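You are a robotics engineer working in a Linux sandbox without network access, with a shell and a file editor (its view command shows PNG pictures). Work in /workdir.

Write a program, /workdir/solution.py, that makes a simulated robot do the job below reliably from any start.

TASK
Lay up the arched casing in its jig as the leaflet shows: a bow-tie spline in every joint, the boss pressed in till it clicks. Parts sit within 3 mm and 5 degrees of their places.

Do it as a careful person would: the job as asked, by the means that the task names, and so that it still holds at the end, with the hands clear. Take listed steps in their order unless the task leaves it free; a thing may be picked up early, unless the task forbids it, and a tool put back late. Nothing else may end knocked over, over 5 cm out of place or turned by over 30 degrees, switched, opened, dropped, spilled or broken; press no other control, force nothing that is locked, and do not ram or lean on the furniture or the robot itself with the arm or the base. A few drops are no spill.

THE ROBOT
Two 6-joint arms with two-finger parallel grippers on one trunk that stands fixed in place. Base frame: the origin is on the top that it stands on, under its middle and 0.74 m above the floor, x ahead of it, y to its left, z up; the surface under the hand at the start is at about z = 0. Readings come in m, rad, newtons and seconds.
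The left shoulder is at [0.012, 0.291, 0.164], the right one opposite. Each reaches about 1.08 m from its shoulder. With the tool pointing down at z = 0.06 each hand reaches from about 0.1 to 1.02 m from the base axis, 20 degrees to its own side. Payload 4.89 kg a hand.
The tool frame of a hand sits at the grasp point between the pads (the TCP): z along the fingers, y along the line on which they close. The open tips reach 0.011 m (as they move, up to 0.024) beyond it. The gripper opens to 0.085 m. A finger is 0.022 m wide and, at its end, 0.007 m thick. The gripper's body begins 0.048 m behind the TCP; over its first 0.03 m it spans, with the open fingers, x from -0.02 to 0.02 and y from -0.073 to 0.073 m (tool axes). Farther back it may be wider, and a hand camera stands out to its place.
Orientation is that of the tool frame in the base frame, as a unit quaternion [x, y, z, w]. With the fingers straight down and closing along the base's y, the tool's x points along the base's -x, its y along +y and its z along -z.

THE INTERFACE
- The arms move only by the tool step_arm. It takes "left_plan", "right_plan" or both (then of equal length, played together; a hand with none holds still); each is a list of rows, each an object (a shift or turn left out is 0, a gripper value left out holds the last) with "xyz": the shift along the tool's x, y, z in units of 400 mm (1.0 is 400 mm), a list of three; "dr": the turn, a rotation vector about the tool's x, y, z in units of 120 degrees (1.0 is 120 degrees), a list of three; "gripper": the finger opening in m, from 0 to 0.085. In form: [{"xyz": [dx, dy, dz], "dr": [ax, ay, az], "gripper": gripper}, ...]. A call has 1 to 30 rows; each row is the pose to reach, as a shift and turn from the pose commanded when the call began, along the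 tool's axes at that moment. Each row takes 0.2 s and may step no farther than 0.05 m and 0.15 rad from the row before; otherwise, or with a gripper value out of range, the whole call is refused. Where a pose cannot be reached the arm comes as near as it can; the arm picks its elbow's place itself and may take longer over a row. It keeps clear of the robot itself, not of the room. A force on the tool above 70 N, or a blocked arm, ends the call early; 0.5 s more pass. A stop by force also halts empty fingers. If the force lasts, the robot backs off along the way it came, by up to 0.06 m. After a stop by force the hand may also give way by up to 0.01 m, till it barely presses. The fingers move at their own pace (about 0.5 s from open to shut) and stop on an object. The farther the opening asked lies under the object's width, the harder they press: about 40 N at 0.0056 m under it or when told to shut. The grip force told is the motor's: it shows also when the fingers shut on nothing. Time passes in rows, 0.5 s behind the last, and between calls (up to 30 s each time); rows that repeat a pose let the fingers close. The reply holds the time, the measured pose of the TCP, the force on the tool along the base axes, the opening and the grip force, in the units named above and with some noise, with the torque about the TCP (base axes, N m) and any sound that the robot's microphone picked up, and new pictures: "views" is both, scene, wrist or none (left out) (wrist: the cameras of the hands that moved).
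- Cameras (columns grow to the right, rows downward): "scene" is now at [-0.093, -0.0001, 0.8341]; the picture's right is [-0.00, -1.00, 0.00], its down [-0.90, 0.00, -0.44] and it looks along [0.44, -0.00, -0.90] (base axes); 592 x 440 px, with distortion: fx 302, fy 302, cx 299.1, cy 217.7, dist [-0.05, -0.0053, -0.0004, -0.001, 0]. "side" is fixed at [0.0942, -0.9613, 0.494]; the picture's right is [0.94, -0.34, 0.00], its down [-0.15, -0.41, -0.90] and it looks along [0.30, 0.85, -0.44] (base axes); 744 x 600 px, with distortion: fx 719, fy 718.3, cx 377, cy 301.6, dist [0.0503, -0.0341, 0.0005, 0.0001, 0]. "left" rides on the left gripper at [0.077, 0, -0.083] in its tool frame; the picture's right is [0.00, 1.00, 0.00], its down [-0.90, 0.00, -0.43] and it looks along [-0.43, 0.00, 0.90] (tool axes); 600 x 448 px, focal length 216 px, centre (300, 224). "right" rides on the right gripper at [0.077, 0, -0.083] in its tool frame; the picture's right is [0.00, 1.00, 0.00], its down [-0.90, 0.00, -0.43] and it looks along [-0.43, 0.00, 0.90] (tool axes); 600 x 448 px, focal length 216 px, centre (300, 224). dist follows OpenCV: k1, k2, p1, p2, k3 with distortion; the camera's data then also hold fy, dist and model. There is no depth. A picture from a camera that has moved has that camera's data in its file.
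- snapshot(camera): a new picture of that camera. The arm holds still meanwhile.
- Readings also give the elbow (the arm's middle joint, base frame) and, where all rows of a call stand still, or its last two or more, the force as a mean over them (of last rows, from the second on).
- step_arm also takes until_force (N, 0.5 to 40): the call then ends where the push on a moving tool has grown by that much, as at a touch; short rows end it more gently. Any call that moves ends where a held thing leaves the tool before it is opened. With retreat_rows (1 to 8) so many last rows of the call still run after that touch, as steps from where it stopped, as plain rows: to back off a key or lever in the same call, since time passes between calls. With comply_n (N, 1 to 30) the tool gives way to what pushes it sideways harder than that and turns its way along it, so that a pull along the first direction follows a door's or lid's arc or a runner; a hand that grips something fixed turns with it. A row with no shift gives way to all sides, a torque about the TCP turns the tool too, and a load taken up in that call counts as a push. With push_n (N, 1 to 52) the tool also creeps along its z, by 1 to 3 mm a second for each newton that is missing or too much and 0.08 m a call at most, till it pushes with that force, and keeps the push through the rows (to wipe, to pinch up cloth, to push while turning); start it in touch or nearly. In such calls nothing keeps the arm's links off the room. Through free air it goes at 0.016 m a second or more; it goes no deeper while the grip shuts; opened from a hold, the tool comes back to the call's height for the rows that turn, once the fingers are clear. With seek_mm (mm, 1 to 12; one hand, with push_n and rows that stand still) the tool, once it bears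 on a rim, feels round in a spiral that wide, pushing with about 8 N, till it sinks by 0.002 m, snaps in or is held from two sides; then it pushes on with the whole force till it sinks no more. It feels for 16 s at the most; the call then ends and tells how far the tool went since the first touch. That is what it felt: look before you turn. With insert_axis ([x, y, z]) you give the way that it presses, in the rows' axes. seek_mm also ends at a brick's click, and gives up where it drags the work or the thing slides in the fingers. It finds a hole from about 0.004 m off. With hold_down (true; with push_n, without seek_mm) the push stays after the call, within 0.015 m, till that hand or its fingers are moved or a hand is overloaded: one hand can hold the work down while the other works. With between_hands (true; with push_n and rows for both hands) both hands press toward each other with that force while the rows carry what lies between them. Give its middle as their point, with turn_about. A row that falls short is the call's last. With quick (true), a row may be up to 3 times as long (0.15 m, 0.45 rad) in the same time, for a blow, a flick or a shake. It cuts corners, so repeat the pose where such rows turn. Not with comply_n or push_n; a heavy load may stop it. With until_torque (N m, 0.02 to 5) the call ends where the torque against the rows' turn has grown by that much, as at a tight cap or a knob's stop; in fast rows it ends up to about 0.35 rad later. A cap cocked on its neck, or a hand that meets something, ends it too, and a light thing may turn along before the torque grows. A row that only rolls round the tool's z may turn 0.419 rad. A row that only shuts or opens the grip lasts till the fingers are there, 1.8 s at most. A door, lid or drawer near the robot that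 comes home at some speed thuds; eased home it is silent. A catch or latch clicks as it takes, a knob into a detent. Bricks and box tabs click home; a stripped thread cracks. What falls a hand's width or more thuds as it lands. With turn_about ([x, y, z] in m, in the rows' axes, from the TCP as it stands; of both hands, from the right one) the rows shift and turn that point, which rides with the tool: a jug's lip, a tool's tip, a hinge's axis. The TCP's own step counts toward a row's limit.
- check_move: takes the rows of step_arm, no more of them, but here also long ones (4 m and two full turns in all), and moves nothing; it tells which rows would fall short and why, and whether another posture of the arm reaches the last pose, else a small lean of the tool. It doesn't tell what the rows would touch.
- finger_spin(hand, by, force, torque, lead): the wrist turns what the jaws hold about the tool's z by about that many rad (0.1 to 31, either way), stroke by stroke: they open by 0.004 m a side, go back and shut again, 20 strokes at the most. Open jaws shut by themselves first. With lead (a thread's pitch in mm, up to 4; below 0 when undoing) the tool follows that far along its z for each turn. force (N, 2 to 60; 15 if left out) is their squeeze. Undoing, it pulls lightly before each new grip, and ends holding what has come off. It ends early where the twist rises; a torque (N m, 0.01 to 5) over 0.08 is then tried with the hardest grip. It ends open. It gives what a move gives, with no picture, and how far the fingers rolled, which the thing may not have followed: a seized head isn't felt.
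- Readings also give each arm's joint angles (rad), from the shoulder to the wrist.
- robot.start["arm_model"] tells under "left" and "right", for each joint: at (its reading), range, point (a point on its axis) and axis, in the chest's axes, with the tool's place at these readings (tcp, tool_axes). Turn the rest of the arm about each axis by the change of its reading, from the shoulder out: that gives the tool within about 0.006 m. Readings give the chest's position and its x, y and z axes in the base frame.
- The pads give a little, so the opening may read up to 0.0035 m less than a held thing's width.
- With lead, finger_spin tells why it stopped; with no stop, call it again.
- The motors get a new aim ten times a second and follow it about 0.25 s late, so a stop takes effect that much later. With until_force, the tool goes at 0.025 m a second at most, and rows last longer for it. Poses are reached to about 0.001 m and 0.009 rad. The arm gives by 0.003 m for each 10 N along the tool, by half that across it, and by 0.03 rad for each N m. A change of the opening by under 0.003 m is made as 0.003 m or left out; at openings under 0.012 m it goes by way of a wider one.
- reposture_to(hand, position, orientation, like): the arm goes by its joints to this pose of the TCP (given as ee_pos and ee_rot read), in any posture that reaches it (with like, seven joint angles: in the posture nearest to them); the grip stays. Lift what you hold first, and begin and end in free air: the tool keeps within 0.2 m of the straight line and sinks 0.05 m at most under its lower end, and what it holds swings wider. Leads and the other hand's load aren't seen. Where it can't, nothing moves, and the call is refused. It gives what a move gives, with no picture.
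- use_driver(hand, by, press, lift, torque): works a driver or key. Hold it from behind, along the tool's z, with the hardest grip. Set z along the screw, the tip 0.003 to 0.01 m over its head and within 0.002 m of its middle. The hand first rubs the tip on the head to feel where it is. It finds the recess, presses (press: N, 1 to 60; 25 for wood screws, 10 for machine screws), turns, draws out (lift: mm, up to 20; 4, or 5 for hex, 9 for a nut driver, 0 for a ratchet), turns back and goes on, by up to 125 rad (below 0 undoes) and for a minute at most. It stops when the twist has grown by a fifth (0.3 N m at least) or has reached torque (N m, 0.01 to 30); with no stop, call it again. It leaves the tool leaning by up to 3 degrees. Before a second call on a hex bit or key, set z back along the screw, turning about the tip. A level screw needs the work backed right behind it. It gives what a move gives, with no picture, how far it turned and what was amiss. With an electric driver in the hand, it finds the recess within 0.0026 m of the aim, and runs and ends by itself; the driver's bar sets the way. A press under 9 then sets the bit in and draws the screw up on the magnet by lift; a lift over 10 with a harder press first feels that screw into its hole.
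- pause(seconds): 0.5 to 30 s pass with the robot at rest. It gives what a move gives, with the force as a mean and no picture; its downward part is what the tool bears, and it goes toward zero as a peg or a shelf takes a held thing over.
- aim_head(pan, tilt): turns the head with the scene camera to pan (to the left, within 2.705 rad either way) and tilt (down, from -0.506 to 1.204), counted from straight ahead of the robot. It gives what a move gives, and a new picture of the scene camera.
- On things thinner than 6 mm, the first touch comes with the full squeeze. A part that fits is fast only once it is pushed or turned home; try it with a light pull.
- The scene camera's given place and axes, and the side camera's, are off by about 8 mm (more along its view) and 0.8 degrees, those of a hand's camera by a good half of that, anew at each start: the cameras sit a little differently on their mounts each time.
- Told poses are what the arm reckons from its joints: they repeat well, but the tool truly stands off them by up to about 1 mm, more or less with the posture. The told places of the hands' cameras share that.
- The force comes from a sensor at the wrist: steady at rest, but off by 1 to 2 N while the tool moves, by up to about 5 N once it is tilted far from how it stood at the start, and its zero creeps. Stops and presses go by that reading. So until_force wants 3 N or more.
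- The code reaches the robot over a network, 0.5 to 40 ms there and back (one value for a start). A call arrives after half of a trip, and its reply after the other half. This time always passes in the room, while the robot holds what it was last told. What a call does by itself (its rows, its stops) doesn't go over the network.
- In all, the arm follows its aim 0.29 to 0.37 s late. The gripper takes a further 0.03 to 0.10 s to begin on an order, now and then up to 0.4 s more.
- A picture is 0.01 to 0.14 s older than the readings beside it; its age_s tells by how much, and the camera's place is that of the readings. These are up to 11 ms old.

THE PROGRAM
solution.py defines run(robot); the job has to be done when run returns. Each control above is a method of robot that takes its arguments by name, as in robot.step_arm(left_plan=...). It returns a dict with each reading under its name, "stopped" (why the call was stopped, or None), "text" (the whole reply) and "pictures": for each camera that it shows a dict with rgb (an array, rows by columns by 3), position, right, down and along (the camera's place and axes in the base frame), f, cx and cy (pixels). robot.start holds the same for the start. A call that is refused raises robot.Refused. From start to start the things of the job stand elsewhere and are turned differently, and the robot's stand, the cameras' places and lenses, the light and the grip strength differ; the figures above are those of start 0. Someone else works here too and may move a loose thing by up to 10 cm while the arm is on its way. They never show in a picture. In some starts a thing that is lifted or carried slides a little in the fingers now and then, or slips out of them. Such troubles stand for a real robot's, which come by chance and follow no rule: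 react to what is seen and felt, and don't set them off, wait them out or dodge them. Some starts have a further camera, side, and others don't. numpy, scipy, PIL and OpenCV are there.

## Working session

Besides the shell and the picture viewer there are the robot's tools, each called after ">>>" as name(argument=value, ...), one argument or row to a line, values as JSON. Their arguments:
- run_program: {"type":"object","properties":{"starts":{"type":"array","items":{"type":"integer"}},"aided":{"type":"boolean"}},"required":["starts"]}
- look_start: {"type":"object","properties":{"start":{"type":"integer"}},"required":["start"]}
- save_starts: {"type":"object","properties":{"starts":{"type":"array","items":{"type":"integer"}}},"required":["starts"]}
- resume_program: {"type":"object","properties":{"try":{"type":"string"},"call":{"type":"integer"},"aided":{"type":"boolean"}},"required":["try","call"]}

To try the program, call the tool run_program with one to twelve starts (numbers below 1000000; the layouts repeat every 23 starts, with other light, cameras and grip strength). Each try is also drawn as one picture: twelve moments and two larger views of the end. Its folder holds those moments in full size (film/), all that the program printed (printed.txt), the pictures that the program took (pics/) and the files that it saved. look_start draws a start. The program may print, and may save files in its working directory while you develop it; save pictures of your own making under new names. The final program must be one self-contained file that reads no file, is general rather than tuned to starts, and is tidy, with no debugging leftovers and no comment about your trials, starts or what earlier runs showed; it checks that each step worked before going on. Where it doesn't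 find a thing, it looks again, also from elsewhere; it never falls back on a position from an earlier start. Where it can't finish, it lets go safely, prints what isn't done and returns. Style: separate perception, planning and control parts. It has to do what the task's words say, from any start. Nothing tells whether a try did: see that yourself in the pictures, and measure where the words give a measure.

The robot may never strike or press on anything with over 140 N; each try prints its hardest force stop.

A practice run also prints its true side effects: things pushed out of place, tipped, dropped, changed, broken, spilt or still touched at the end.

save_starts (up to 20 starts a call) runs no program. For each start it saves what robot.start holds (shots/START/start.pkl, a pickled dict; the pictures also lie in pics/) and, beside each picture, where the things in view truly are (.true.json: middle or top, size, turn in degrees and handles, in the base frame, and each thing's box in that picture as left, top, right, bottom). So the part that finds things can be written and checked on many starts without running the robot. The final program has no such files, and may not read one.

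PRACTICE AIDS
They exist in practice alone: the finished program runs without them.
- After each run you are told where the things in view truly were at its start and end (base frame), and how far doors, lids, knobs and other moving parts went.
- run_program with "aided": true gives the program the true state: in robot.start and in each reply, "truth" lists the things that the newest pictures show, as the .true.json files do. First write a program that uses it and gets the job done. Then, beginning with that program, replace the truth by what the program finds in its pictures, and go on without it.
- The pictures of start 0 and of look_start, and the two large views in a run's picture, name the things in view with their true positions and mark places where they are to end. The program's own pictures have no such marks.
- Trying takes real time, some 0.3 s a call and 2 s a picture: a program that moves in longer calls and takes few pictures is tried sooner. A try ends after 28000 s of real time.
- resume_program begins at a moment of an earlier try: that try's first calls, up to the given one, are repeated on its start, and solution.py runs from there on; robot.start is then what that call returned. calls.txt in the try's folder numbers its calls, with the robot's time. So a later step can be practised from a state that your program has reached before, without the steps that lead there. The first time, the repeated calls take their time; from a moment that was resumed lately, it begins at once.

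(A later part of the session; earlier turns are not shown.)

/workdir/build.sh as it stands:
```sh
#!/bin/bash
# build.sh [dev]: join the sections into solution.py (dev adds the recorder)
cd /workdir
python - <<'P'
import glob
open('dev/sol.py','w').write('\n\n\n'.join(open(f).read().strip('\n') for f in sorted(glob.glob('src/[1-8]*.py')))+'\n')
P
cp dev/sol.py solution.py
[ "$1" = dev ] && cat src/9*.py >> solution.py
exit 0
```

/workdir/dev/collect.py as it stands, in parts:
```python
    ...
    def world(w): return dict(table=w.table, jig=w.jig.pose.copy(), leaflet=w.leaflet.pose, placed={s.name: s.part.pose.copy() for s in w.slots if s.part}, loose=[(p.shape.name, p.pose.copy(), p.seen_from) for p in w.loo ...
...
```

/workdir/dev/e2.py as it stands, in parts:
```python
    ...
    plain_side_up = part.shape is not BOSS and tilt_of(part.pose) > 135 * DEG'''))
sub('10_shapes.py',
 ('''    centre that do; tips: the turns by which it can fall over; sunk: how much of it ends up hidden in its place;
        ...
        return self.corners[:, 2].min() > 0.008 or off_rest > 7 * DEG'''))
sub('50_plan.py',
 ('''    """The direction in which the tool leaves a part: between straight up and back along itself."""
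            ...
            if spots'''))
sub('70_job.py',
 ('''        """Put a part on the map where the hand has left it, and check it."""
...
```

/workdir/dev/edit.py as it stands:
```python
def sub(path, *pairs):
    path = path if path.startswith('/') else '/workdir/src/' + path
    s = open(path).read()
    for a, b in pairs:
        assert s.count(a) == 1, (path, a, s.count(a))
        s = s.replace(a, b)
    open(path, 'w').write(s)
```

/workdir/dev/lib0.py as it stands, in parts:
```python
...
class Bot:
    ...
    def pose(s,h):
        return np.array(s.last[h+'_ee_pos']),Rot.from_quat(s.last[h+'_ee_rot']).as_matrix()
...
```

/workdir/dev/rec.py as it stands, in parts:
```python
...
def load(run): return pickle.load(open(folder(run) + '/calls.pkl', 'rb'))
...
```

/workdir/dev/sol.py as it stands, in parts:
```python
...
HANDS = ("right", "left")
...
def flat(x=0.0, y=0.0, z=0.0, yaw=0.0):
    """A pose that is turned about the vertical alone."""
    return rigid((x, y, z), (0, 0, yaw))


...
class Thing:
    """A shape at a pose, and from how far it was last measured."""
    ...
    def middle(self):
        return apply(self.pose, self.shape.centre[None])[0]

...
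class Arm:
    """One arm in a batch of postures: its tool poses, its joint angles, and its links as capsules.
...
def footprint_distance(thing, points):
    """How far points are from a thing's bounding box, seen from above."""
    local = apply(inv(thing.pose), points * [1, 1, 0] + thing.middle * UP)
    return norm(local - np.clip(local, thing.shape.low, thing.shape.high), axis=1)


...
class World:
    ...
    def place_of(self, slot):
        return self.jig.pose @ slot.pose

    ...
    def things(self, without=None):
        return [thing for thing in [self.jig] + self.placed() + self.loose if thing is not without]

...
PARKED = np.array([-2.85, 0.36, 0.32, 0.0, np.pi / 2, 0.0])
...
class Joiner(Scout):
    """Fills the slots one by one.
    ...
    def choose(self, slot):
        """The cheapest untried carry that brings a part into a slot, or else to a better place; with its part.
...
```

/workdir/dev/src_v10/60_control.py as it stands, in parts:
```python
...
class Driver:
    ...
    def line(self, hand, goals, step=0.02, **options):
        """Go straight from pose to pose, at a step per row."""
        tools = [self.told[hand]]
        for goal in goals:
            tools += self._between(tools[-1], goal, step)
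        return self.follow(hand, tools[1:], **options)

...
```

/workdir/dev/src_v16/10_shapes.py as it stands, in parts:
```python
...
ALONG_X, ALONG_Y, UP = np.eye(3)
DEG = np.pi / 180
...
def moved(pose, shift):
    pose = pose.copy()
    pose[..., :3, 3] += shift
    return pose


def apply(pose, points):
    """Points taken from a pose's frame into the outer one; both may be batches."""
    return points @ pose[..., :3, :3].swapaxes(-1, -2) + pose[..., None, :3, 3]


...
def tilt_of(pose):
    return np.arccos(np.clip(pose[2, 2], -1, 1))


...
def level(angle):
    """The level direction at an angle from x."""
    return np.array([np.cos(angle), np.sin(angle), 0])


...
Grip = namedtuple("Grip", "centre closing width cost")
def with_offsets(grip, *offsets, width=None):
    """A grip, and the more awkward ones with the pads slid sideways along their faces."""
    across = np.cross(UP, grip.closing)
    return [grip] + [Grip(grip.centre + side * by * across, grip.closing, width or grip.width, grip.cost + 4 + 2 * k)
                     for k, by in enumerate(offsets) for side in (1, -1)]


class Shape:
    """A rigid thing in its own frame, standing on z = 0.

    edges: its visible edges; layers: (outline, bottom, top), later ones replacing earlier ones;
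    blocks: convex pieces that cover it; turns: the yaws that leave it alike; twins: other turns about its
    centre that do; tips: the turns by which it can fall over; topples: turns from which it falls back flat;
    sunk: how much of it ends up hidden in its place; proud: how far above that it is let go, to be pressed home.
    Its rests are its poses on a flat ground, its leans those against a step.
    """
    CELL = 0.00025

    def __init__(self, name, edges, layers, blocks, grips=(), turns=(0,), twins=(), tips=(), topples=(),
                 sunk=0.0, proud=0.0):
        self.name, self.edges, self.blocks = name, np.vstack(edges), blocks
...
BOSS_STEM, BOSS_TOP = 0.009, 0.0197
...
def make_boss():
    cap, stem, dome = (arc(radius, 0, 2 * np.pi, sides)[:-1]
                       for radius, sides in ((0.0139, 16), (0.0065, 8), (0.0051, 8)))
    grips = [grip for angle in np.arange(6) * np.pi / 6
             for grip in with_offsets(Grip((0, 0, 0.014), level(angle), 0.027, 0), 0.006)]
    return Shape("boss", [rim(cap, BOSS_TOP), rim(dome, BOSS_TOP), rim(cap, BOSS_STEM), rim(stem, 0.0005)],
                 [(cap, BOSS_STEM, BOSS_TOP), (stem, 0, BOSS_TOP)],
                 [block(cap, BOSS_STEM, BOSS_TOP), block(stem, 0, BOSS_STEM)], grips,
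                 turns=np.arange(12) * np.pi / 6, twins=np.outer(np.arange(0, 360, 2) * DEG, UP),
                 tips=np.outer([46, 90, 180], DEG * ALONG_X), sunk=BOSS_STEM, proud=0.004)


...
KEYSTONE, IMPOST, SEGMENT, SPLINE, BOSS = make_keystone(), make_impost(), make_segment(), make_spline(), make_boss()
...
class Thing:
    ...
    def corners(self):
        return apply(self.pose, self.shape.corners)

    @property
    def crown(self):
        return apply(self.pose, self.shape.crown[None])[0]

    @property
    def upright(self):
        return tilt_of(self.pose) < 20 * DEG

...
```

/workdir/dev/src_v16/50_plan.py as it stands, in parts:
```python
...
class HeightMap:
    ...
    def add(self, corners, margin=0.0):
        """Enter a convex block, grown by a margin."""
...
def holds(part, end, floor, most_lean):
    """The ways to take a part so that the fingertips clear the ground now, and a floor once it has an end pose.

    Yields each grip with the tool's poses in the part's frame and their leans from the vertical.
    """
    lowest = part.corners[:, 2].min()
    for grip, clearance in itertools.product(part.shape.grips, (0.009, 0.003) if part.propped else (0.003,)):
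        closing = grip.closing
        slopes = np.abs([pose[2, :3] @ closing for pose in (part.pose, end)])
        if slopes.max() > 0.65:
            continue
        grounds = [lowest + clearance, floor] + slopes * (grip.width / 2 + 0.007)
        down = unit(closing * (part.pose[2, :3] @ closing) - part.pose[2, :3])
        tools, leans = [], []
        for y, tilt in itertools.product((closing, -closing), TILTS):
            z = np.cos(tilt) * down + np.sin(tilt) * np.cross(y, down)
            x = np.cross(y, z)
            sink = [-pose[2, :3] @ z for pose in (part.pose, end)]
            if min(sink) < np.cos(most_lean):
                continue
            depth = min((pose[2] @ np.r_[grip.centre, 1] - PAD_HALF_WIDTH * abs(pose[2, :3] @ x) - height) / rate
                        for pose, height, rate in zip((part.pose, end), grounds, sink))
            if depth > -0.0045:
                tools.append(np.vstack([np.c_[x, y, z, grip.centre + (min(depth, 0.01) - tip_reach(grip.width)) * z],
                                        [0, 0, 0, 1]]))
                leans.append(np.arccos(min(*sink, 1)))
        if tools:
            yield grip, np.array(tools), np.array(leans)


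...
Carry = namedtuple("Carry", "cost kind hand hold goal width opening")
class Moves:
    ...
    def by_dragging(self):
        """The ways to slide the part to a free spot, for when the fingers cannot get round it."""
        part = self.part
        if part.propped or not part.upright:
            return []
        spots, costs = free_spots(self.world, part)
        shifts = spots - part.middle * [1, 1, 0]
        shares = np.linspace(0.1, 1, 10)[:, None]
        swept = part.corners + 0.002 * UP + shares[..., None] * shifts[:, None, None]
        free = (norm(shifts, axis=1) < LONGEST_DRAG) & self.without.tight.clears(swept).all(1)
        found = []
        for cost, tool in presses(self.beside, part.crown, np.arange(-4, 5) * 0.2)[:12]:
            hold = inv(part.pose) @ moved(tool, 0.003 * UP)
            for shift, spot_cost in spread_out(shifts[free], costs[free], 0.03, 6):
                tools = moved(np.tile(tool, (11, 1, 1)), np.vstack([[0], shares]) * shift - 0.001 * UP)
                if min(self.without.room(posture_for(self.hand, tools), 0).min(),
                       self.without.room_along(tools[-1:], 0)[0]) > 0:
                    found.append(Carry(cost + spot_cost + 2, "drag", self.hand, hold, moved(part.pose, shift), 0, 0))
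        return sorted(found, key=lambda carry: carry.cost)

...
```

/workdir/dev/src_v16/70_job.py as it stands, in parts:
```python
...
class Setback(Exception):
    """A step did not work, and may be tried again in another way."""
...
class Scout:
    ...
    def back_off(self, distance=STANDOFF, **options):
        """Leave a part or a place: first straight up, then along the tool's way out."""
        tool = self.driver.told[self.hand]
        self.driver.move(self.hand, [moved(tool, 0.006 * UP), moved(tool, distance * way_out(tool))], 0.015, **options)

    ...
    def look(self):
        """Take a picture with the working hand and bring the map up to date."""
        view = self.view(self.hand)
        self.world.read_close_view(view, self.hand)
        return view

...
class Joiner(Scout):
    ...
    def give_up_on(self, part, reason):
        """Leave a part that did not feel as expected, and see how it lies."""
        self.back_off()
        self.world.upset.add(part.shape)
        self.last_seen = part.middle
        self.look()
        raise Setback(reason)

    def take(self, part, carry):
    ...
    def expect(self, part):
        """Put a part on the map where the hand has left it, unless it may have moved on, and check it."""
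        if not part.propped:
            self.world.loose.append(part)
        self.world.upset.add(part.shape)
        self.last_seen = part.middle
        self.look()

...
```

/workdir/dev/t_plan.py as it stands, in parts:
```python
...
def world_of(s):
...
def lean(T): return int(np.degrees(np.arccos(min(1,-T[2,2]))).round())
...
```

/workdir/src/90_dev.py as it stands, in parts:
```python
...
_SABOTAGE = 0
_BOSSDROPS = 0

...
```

```bash
cd /workdir/dev; ls; cat rec.py; cat t_plan.py; cat t_crop.py; cat replay.py
```

```text
avg.py
calls.py
col.py
collect.py
data
drops.py
ds.py
e1.py
e2.py
e3.py
edit.py
epi.py
fitjig.py
fitparts.py
geo.py
grab.py
hist.py
jigfit.pkl
jigs.pkl
layouts.py
lg.sh
lib0.py
lib1.py
lk.py
mounts.pkl
near.py
ortho.py
ov.py
pic.py
probe.py
probefit.py
rec.py
replay.py
slides.py
sol.py
src_v10
src_v11
src_v12
src_v13
src_v14
src_v15
src_v16
stick.py
t2.py
t_bias.py
t_boss.py
t_boss2.py
t_cal2.py
t_cal3.py
t_cal4.py
t_calib.py
t_cands.py
t_cock.py
t_cock2.py
t_crop.py
t_edge.py
t_fitedges.py
t_fitmodel.py
t_flip.py
t_hold.py
t_hold2.py
t_lean.py
t_lean2.py
t_margin.py
t_near.py
t_odd.py
t_onjig.py
t_onjig2.py
t_onjig3.py
t_onjig4.py
t_parts.py
t_plan.py
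t_rank.py
t_rank2.py
t_rank3.py
t_rank4.py
t_recall.py
t_ref.py
t_ref2.py
t_scene.py
t_see.py
t_stray.py
t_stray2.py
t_track.py
t_upset.py
t_upset2.py
t_upset3.py
t_upset4.py
t_wedge.py
truth.py
import pickle, cv2, numpy as np, glob
def folder(run):
    n, _, s = str(run).partition(':')
    return sorted(glob.glob(f'/workdir/runs/{int(n):03d}_' + (f'start{s}' if s else '*')))[0]
def load(run): return pickle.load(open(folder(run) + '/calls.pkl', 'rb'))
def unpack(rep):
    out = dict(rep)
    out['pictures'] = {c: dict(p, rgb=cv2.imdecode(p['rgb'], cv2.IMREAD_UNCHANGED)) for c, p in rep['pictures'].items()}
    return out
from t_parts import *
import sys
def world_of(s):
    jig,L,l=J[s]; jy=(jig-(l-L))[1,3]; jx=(jig-(l-L))[0,3]
    tb=np.float32([[-.095,jy-.6],[.77,jy-.6],[.77,jy+.6],[-.095,jy+.6]])
    W=World(tb,Thing(JIG,flat(0.256 if jx>.24 else jx,jy,0,-90*DEG)),Thing(LEAFLET,L))
    for t in truth.things(s):
        sh=NAME.get(t['name'][:3])
        if sh: W.loose.append(Thing(sh,flat(*t['centre'][:2],0,t['yaw']*DEG)@flat(0,-sh.centre[1])))
    W.bare=np.min([footprint_distance(t,W.spots) for t in W.things()],0)>0.005
    return W
def lean(T): return int(np.degrees(np.arccos(min(1,-T[2,2]))).round())
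class D:
    def tool(s,h): return Arm(h,cur[h]).tools[0]
if __name__=='__main__':
  for s in map(int,sys.argv[1:]):
    W=world_of(s); t0=time.time(); out=[]; cur={h:PARKED for h in HANDS}; job=Joiner(D()); job.world=W
    def no(p): raise Setback('x')
    job.look_at=no
    def paths(p,c):
        sp=Space(W,c.hand); a=p.pose@c.hold; b=c.goal@c.hold; A,B=(posture_for(c.hand,moved(T,STANDOFF*way_out(T))) for T in (a,b))
        p1=sp.path(cur[c.hand],A,c.opening); p2=c.kind=='drag' or Space(W,c.hand,away=p).path(A,B,c.width,apply(inv(c.hold),p.shape.corners))
        for h in HANDS: cur[h]=PARKED
        cur[c.hand]=B; job.hand=c.hand
        return ('' if p1 else '!P1')+('' if p2 else '!P2')+(f'^{max(lean(t) for t in p2)}' if p2 and p2 is not True and max(lean(t) for t in p2)>60 else '')
    for slot in W.slots:
        for k in range(4):
            try: p,c=job.choose(slot)
            except Setback:
                p=[p for p in W.loose if p.shape is slot.shape][0]; out.append(f"<<NO {slot.name} {p.middle[:2].round(2)}>>"); break
            t=paths(p,c)
            if c.kind=='seat':
                if c.cost>2.5 or t: out.append(f"{slot.shape.name[:3]}{c.hand[0]}{lean(c.goal@c.hold)}:{c.cost:.0f}"+t)
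                break
            out.append(f"[{c.kind} {slot.shape.name[:3]} {p.middle[:2].round(2)}>{c.goal[:2,3].round(2)} {c.hand[0]}{lean(c.goal@c.hold)}:{c.cost:.0f}{t}]"); p.pose=c.goal
        else: out.append(f'<<LOOP {slot.name}>>')
        W.loose.remove(p); p.pose=W.place_of(slot); slot.part=p
    print(s,round(time.time()-t0),' '.join(out),flush=True)
"""t_crop.py name x,y,z half zoom run#call ...: crops of stored pictures round a point."""
import sys; from rec import *
name,pt,half,zoom=sys.argv[1],np.array(eval(sys.argv[2])),int(sys.argv[3]),int(sys.argv[4]); ims=[]
for a in sys.argv[5:]:
    run,k=a.rsplit('#',1)
    for c,p in unpack(load(run)[int(k)][2])['pictures'].items():
        d=pt-np.array(p['position']); q=np.array([d@p['right'],d@p['down']])/(d@p['along'])*p['f']+[p['cx'],p['cy']]
        im=cv2.getRectSubPix(p['rgb'],(2*half,2*half),tuple(map(float,q))); ims.append(cv2.resize(im,None,fx=zoom,fy=zoom,interpolation=cv2.INTER_CUBIC))
n=min(len(ims),4)
while len(ims)%n: ims.append(ims[0]*0)
cv2.imwrite(f'/workdir/view/{name}.png',np.vstack([np.hstack(ims[i:i+n]) for i in range(0,len(ims),n)])[...,::-1])
"""Replay a recorded run through the code that made it (or the current one), collecting perception inputs."""
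import sys, copy, types, glob, pickle
sys.path.insert(0, '/workdir/dev')
from rec import *
class End(BaseException): pass
class Fake:
    class Refused(Exception): pass
    def __init__(s, log, upto=None): s.log, s.k, s.start, s.upto = log, 0, unpack(log[0][2]), upto or len(log) - 1
    def __getattr__(s, name):
        def call(**kw):
            s.k += 1
            if s.k > s.upto or s.log[s.k][0] != name: print('replay ends at', s.k); raise End
            return unpack(s.log[s.k][2])
        return call
def module(run, current=False, dev=False):
    d = folder(run)
    src = open('/workdir/dev/sol.py' if current else d + '/solution.py').read()
    whole = '_ARRANGE = [(' in src
    if not whole: src = src.split('# ---------------------------------------------------------------- development')[0]
    if dev and not whole: src += open('/workdir/src/90_dev.py').read()
    m = types.ModuleType('sol'); sys.modules['sol'] = m
    exec(compile(src, '/workdir/dev/sol.py' if current else d + '/solution.py', 'exec'), m.__dict__)
    if dev or whole: m._ECHO[0] = True
    if whole and not dev: m._say = lambda *a: None
    return m
def play(m, run, upto=None):
    f = Fake(load(run), upto); m.FAKE = f
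    try: m.run(f)
    except End: pass
if __name__ == '__main__':
    play(module(sys.argv[1], 'cur' in sys.argv, True), sys.argv[1], int(sys.argv[2]) if sys.argv[2:] and sys.argv[2].isdigit() else None)
```

```bash
cd /workdir/dev; python - <<'P'
from rec import *
L=load('24:7')
print([k for k in range(440,540) if L[k][2]['pictures']])
P
python t_crop.py a 0.31,-0.157,0.014 50 4 24:7#451 24:7#452 24:7#457 24:7#466 24:7#479 24:7#481 24:7#484 24:7#491 2>&1 | tail -3
```

```text
[444, 452, 459, 466, 469, 475, 479, 481, 484, 491, 494, 501, 504, 507, 514, 517, 524, 528, 535]
```

```bash
cd /workdir/dev; python t_crop.py a 0.31,-0.157,0.014 40 4 24:7#452 24:7#459 24:7#466 24:7#469 24:7#479 24:7#481 24:7#484 24:7#491 2>&1 | tail -3
```

```text
(no output)
```

View /workdir/view/a.png

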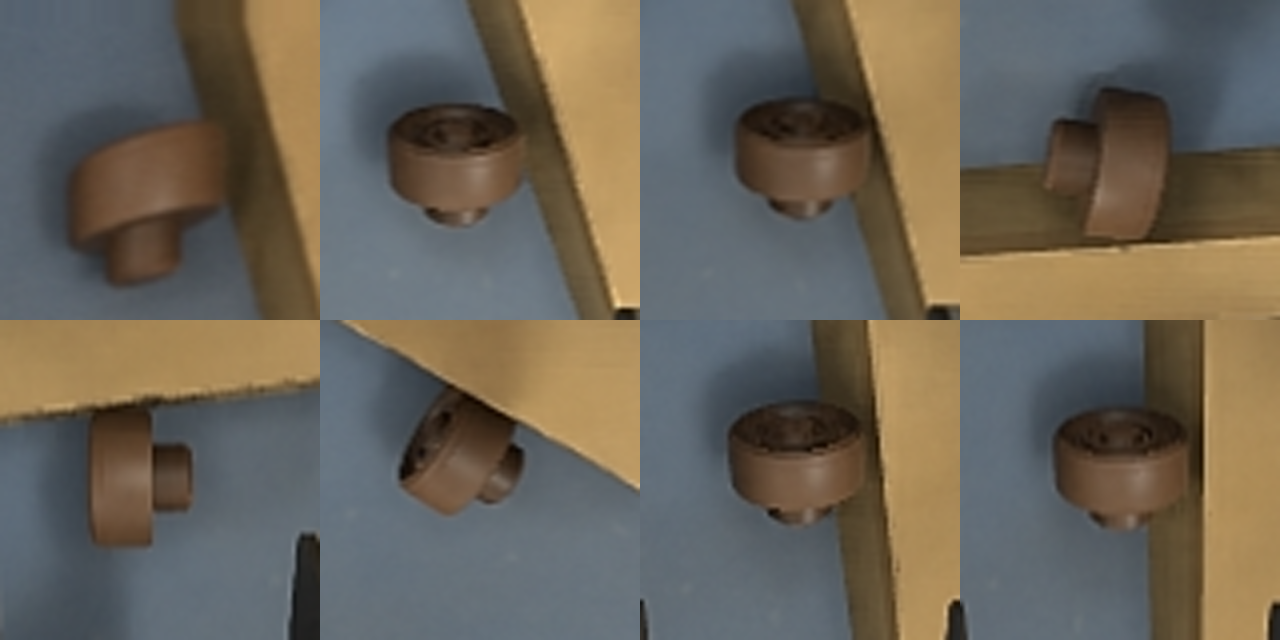

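```bash
cd /workdir/dev; cat edit.py; python - <<'P'
from edit import sub
sub('10_shapes.py',
("""             for grip in with_offsets(Grip((0, 0, 0.014), level(angle), 0.027, 0), 0.006)]
    return Shape("boss",""", """             for grip in with_offsets(Grip((0, 0, 0.014), level(angle), 0.027, 0), 0.006)]
    grips += [Grip((0, 0, BOSS_TOP / 2), UP, BOSS_TOP, 0)]
    return Shape("boss","""),
("""                 tips=np.outer([46, 90, 180], DEG * ALONG_X), sunk=BOSS_STEM, proud=0.004)""",
"""                 tips=np.outer([46, 90, 180], DEG * ALONG_X), topples=[104 * DEG * ALONG_X],
                 sunk=BOSS_STEM, proud=0.004)"""),
("""    def crown(self):
        return apply(self.pose, self.shape.crown[None])[0]
""", """    def crown(self):
        \"\"\"The point on its top where it can be pressed.\"\"\"
        if self.upright:
            return apply(self.pose, self.shape.crown[None])[0]
        return self.corners[self.corners[:, 2] > self.corners[:, 2].max() - 0.001].mean(0)
"""),
("topples: turns from which it falls back flat;", "topples: turns from which it falls into a rest;"))
sub('50_plan.py',
("""            if depth > -0.0045:
""", """            # A round side is squeezed out of the fingers unless the tips reach past its widest line.
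            if depth > (0.003 - 0.005 * abs(z[2]) if part.shape is BOSS else -0.0045):
"""),
("""        if part.propped or not part.upright:
            return []
""", """        if part.propped:
            return []
"""),
("""                    found.append(Carry(cost + spot_cost + 2, "drag", self.hand, hold, moved(part.pose, shift), 0, 0))
""", """                    total = cost + spot_cost + 2 + 20 * tilt_of(part.pose)
                    found.append(Carry(total, "drag", self.hand, hold, moved(part.pose, shift), 0, 0))
"""))
sub('70_job.py',
("""        self.back_off()
        self.world.upset.add(part.shape)
        self.last_seen = part.middle
        self.look()
        raise Setback(reason)
""", """        self.back_off()
        self.world.loose.remove(part)
        self.expect(part)
        raise Setback(reason)
"""))
P
cd ..; ./build.sh; awk 'length>120' solution.py; cd dev; head -20 t_parts.py | cut -c1-200; time python t_plan.py 0 1 2 3 4 5 6 7 8 9 10 11 > /tmp/p1.txt & python t_plan.py 12 13 14 15 16 17 18 19 20 21 22 > /tmp/p2.txt; wait; cat /tmp/p1.txt /tmp/p2.txt | cut -c1-260
```

```text
def sub(path, *pairs):
    path = path if path.startswith('/') else '/workdir/src/' + path
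    s = open(path).read()
    for a, b in pairs:
        assert s.count(a) == 1, (path, a, s.count(a))
        s = s.replace(a, b)
    open(path, 'w').write(s)
from t_scene import *
import sol
from ortho import load
J=pickle.load(open('jigs.pkl','rb')); M=pickle.load(open('jigfit.pkl','rb'))[0]
mount={h:rigid(M[h][:3],M[h][3:6]) for h in HANDS}
NAME={'tap':KEYSTONE,'ree':IMPOST,'cur':SEGMENT,'bow':SPLINE,'rou':BOSS}
def draw(v,W):
    im=((v.tone/10)**2-10)[:,:,::-1].clip(0,255).astype(np.uint8); im[v.covered]=im[v.covered]//2+np.uint8([0,0,60])
    for t in W.loose:
        m=match_edges(v,t.shape,inv(v.pose)@t.pose,[],2)
        for p in v.project(apply(t.pose,m.points)): cv2.circle(im,np.round(p).astype(int).tolist(),0,(0,255,0))
        cv2.putText(im,t.shape.name[:3],(v.project(t.middle[None])[0]+[12,0]).astype(int).tolist(),0,.4,(0,255,255))
    for b in W.strays: cv2.polylines(im,[cv2.convexHull(v.project(b).astype(np.int32))],True,(255,0,255))
    return im
if __name__=='__main__':
    st=truth.start(0); v=view_of(st,'scene'); tb=find_table(v,v.table_warmth())
    S=load('005')[0:68:3]+load('006')[0:15:3]+load('007')[1:6]; ims=[]
    log=[]
    for i,s in enumerate(S):
        W=World(tb,Thing(JIG,flat(.256,-.030,0,-90*DEG)),Thing(LEAFLET,J[0][1])); t0=time.time(); log.clear()
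0 26 impr30:3 [shift spl [ 0.21 -0.44]>[ 0.33 -0.32] l10:4]
1 21 [shift spl [ 0.21 -0.46]>[ 0.37 -0.52] r30:5]
2 20 [drag seg [0.19 0.45]>[0.32 0.49] l23:7]
3 27 keyl10:5 segl30:4
4 29 [shift spl [ 0.14 -0.53]>[ 0.29 -0.65] r30:5]
5 25 impr30:3 [drag seg [0.19 0.38]>[0.32 0.36] l23:7] [shift spl [ 0.22 -0.56]>[ 0.35 -0.54] r10:2]
6 25 [drag seg [0.21 0.38]>[0.33 0.4 ] r0:4] [shift spl [0.1  0.01]>[ 0.32 -0.22] l20:5]
7 24 [shift spl [ 0.03 -0.28]>[ 0.32 -0.22] l10:3]
8 26 segr30:4 splr0:4 [shift spl [ 0.2  -0.42]>[ 0.36 -0.29] r38:6]
9 24 [drag seg [0.19 0.37]>[0.31 0.41] l23:7]
10 26 segr20:3 [shift spl [ 0.2  -0.43]>[ 0.34 -0.25] l20:4]
11 19 segr30:4 [shift spl [ 0.2 -0.5]>[ 0.36 -0.54] r20:5] bosr30:3
12 27 
13 22 impr20:6 spll10:6
14 38 [drag spl [ 0.26 -0.15]>[ 0.32 -0.22] l0:3]
15 30 splr10:7 [shift spl [ 0.23 -0.5 ]>[ 0.38 -0.42] r20:5]
16 24 segl20:3
17 28 segr10:2!P1 [drag seg [0.11 0.29]>[0.1  0.21] r0:7] spll10:5
18 24 splr10:7 bosr20:3
19 20 impr20:5 [drag spl [ 0.17 -0.15]>[ 0.12 -0.16] r0:4] bosr30:3
20 31 
21 24 segr10:9!P1 [shift spl [ 0.18 -0.47]>[ 0.38 -0.39] r30:5] [shift spl [ 0.14 -0.56]>[ 0.35 -0.56] r38:6]
22 21 impl30:5 segr30:6 segl20:5
real	4m55.215s
user	4m10.335s
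sys	0m0.710s
```

```bash
cd /workdir/dev; cat > t_boss3.py <<'P'
from t_plan import *
import sys
rng=np.random.default_rng(int(sys.argv[1]))
cases=[(7,(.309,-.155),2,-90),(8,(.496,-.093),3,0),(7,(.496,-.094),3,0),(7,(.44,-.162),3,0)] if sys.argv[1]=='0' else []
for k in range(int(sys.argv[2])): cases.append((int(rng.integers(23)),None,int(rng.integers(1,4)),rng.uniform(0,360)))
for s,xy,rest,yaw in cases:
    W=world_of(s); cur={h:PARKED for h in HANDS}
    class D:
        def tool(s,h): return Arm(h,PARKED).tools[0]
    job=Joiner(D()); job.world=W; W.loose=[]
    for sl in W.slots[:-1]: sl.part=Thing(sl.shape,W.place_of(sl))
    W.bare=np.min([footprint_distance(t,W.spots) for t in W.things()],0)>0.005
    def no(p): raise Setback('x')
    job.look_at=no
    while xy is None:
        q=np.array([[rng.uniform(.12,.56),W.jig.pose[1,3]+rng.uniform(-.33,.33),0]])
        if 0.016<footprint_distance(W.jig,q)[0]<0.08 and footprint_distance(W.leaflet,q)[0]>0.016: xy=q[0,:2]
    p=Thing(BOSS,flat(*xy,0,yaw*DEG)@BOSS.rests[rest]); W.loose=[p]; out=[]; t0=time.time()
    for k in range(6):
        try: p,c=job.choose(W.slots[-1])
        except Setback: out.append('<<NO>>'); break
        out.append(f"{c.kind}{c.hand[0]} w{c.width*1000:.0f} {lean(p.pose@c.hold)}/{lean(c.goal@c.hold)} t{np.degrees(tilt_of(c.goal)):.0f} c{c.cost:.0f}"); job.hand=c.hand
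        if c.kind=='seat': break
        p.pose=c.goal
        if abs(np.degrees(tilt_of(p.pose))-104)<2: p.pose=flat(*p.middle[:2],0,np.arctan2(p.pose[1,0],p.pose[0,0]))@BOSS.rests[2]
    else: out.append('<<LOOP>>')
    print(s,np.round(xy,3),f"y0 {W.jig.pose[1,3]:.2f} rest{rest}",f"{time.time()-t0:.0f}s",' | '.join(out),flush=True)
P
python t_boss3.py 0 14 > /tmp/p1.txt 2>&1 & python t_boss3.py 1 18 > /tmp/p2.txt 2>&1; wait; cat /tmp/p1.txt /tmp/p2.txt | cut -c1-220
```

```text
7 [ 0.309 -0.155] y0 0.07 rest2 17s shiftr w20 10/10 t90 c25 | shiftl w27 52/38 t0 c6 | seatl w27 0/0 t0 c0
8 [ 0.496 -0.093] y0 0.02 rest3 15s shiftr w27 10/10 t180 c50 | shiftr w27 20/56 t104 c34 | shiftr w27 52/38 t0 c6 | seatr w27 0/0 t0 c0
7 [ 0.496 -0.094] y0 0.07 rest3 17s shiftr w27 0/0 t180 c48 | shiftr w27 20/56 t104 c34 | shiftr w27 38/52 t0 c6 | seatr w27 0/0 t0 c0
7 [ 0.44  -0.162] y0 0.07 rest3 17s shiftr w27 20/56 t104 c34 | shiftr w27 38/52 t0 c6 | seatr w27 0/0 t0 c0
19 [0.334 0.225] y0 -0.03 rest2 12s shiftl w27 38/52 t0 c6 | seatl w27 0/0 t0 c0
7 [0.292 0.326] y0 0.07 rest1 9s shiftl w27 20/26 t0 c3 | seatl w27 0/0 t0 c0
4 [0.157 0.092] y0 -0.13 rest3 27s shiftl w27 0/0 t180 c48 | shiftl w27 20/56 t104 c33 | shiftl w27 20/24 t46 c15 | shiftl w27 20/26 t0 c3 | seatl w27 0/0 t0 c0
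11 [ 0.268 -0.262] y0 -0.03 rest2 14s shiftr w20 0/0 t90 c25 | shiftl w27 38/52 t0 c8 | seatl w27 0/0 t0 c0
14 [0.16  0.126] y0 0.07 rest2 14s shiftl w27 30/14 t46 c18 | shiftl w27 20/26 t0 c5 | seatl w27 0/0 t0 c0
6 [ 0.281 -0.189] y0 0.07 rest3 15s shiftl w27 20/56 t104 c34 | shiftl w27 38/52 t0 c6 | seatl w27 0/0 t0 c0
9 [0.397 0.359] y0 0.08 rest3 14s shiftl w27 20/56 t104 c33 | shiftl w27 30/60 t0 c7 | seatl w27 0/0 t0 c0
17 [0.433 0.309] y0 0.02 rest3 18s shiftl w27 20/56 t104 c34 | shiftl w27 20/24 t46 c15 | shiftl w27 20/26 t0 c3 | seatl w27 0/0 t0 c0
2 [0.171 0.221] y0 0.07 rest3 14s shiftr w27 10/10 t180 c51 | shiftr w27 20/56 t104 c35 | shiftr w27 30/60 t0 c12 | seatr w27 0/0 t0 c0
1 [0.126 0.108] y0 -0.13 rest1 10s shiftr w27 20/26 t0 c4 | seatr w27 0/0 t0 c0
9 [0.512 0.289] y0 0.08 rest1 7s shiftl w27 23/23 t46 c15 | shiftl w27 21/42 t0 c5 | seatl w27 0/0 t0 c0
0 [0.473 0.248] y0 -0.03 rest3 17s shiftl w27 20/56 t104 c34 | shiftl w27 30/60 t0 c7 | seatl w27 0/0 t0 c0
5 [0.315 0.252] y0 -0.03 rest2 15s shiftl w27 38/52 t0 c6 | seatl w27 0/0 t0 c0
10 [0.138 0.223] y0 0.07 rest3 19s shiftl w27 20/56 t104 c35 | shiftl w27 20/24 t46 c15 | shiftl w27 20/26 t0 c3 | seatl w27 0/0 t0 c0
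10 [0.137 0.089] y0 0.07 rest2 17s shiftl w27 20/24 t46 c17 | shiftl w27 20/26 t0 c5 | seatl w27 0/0 t0 c0
0 [ 0.322 -0.321] y0 -0.03 rest1 14s shiftr w27 29/22 t0 c3 | seatr w27 0/0 t0 c0
5 [0.402 0.201] y0 -0.03 rest1 10s shiftl w27 20/26 t0 c3 | seatl w27 0/0 t0 c0
6 [ 0.204 -0.205] y0 0.07 rest3 23s shiftr w27 20/56 t104 c34 | shiftr w27 20/24 t46 c15 | shiftr w27 20/26 t0 c3 | seatr w27 0/0 t0 c0
14 [0.496 0.311] y0 0.07 rest2 11s shiftl w27 0/44 t46 c17 | shiftl w27 20/26 t0 c3 | seatl w27 0/0 t0 c0
19 [0.416 0.244] y0 -0.03 rest3 16s shiftl w27 20/56 t104 c34 | shiftl w27 30/60 t0 c7 | seatl w27 0/0 t0 c0
18 [0.484 0.127] y0 -0.13 rest1 10s shiftl w27 29/22 t0 c3 | seatl w27 0/0 t0 c0
2 [ 0.486 -0.218] y0 0.07 rest1 8s shiftr w27 20/26 t0 c3 | seatr w27 0/0 t0 c0
22 [ 0.233 -0.158] y0 0.12 rest1 11s shiftl w27 20/26 t0 c3 | seatl w27 0/0 t0 c0
20 [ 0.427 -0.178] y0 0.07 rest1 11s shiftr w27 29/22 t0 c3 | seatr w27 0/0 t0 c0
0 [ 0.168 -0.228] y0 -0.03 rest3 18s shiftl w27 0/0 t180 c49 | shiftl w27 20/56 t104 c36 | shiftr w27 30/60 t0 c10 | seatr w27 0/0 t0 c0
11 [0.383 0.244] y0 -0.03 rest2 16s shiftl w27 20/24 t46 c15 | shiftl w27 20/26 t0 c3 | seatl w27 0/0 t0 c0
17 [0.154 0.016] y0 0.02 rest3 20s shiftr w27 20/59 t104 c41 | shiftr w27 20/24 t46 c15 | shiftr w27 20/26 t0 c3 | seatr w27 0/0 t0 c0
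6 [ 0.214 -0.171] y0 0.07 rest2 17s shiftr w20 0/0 t90 c24 | shiftl w27 38/52 t0 c6 | seatl w27 0/0 t0 c0
16 [ 0.351 -0.157] y0 0.07 rest1 10s shiftr w27 20/26 t0 c3 | seatr w27 0/0 t0 c0
9 [0.25  0.306] y0 0.08 rest2 11s dragr w0 0/0 t90 c35 | shiftl w27 30/60 t0 c7 | seatl w27 0/0 t0 c0
9 [0.127 0.072] y0 0.08 rest2 15s shiftr w27 10/34 t46 c18 | shiftr w27 20/26 t0 c5 | seatr w27 0/0 t0 c0
8 [0.212 0.284] y0 0.02 rest2 11s shiftl w27 38/52 t0 c7 | seatl w27 0/0 t0 c0
```

```bash
cd /workdir; ./build.sh dev; sed -i 's/^_BOSSDROPS = 0/_BOSSDROPS = 3/' solution.py; grep -n "^_BOSSDROPS\|^_SABOTAGE\|^_COCK" solution.py
```

```text
2210:_SABOTAGE = 0
2211:_BOSSDROPS = 3
2279:_COCK = 0
```

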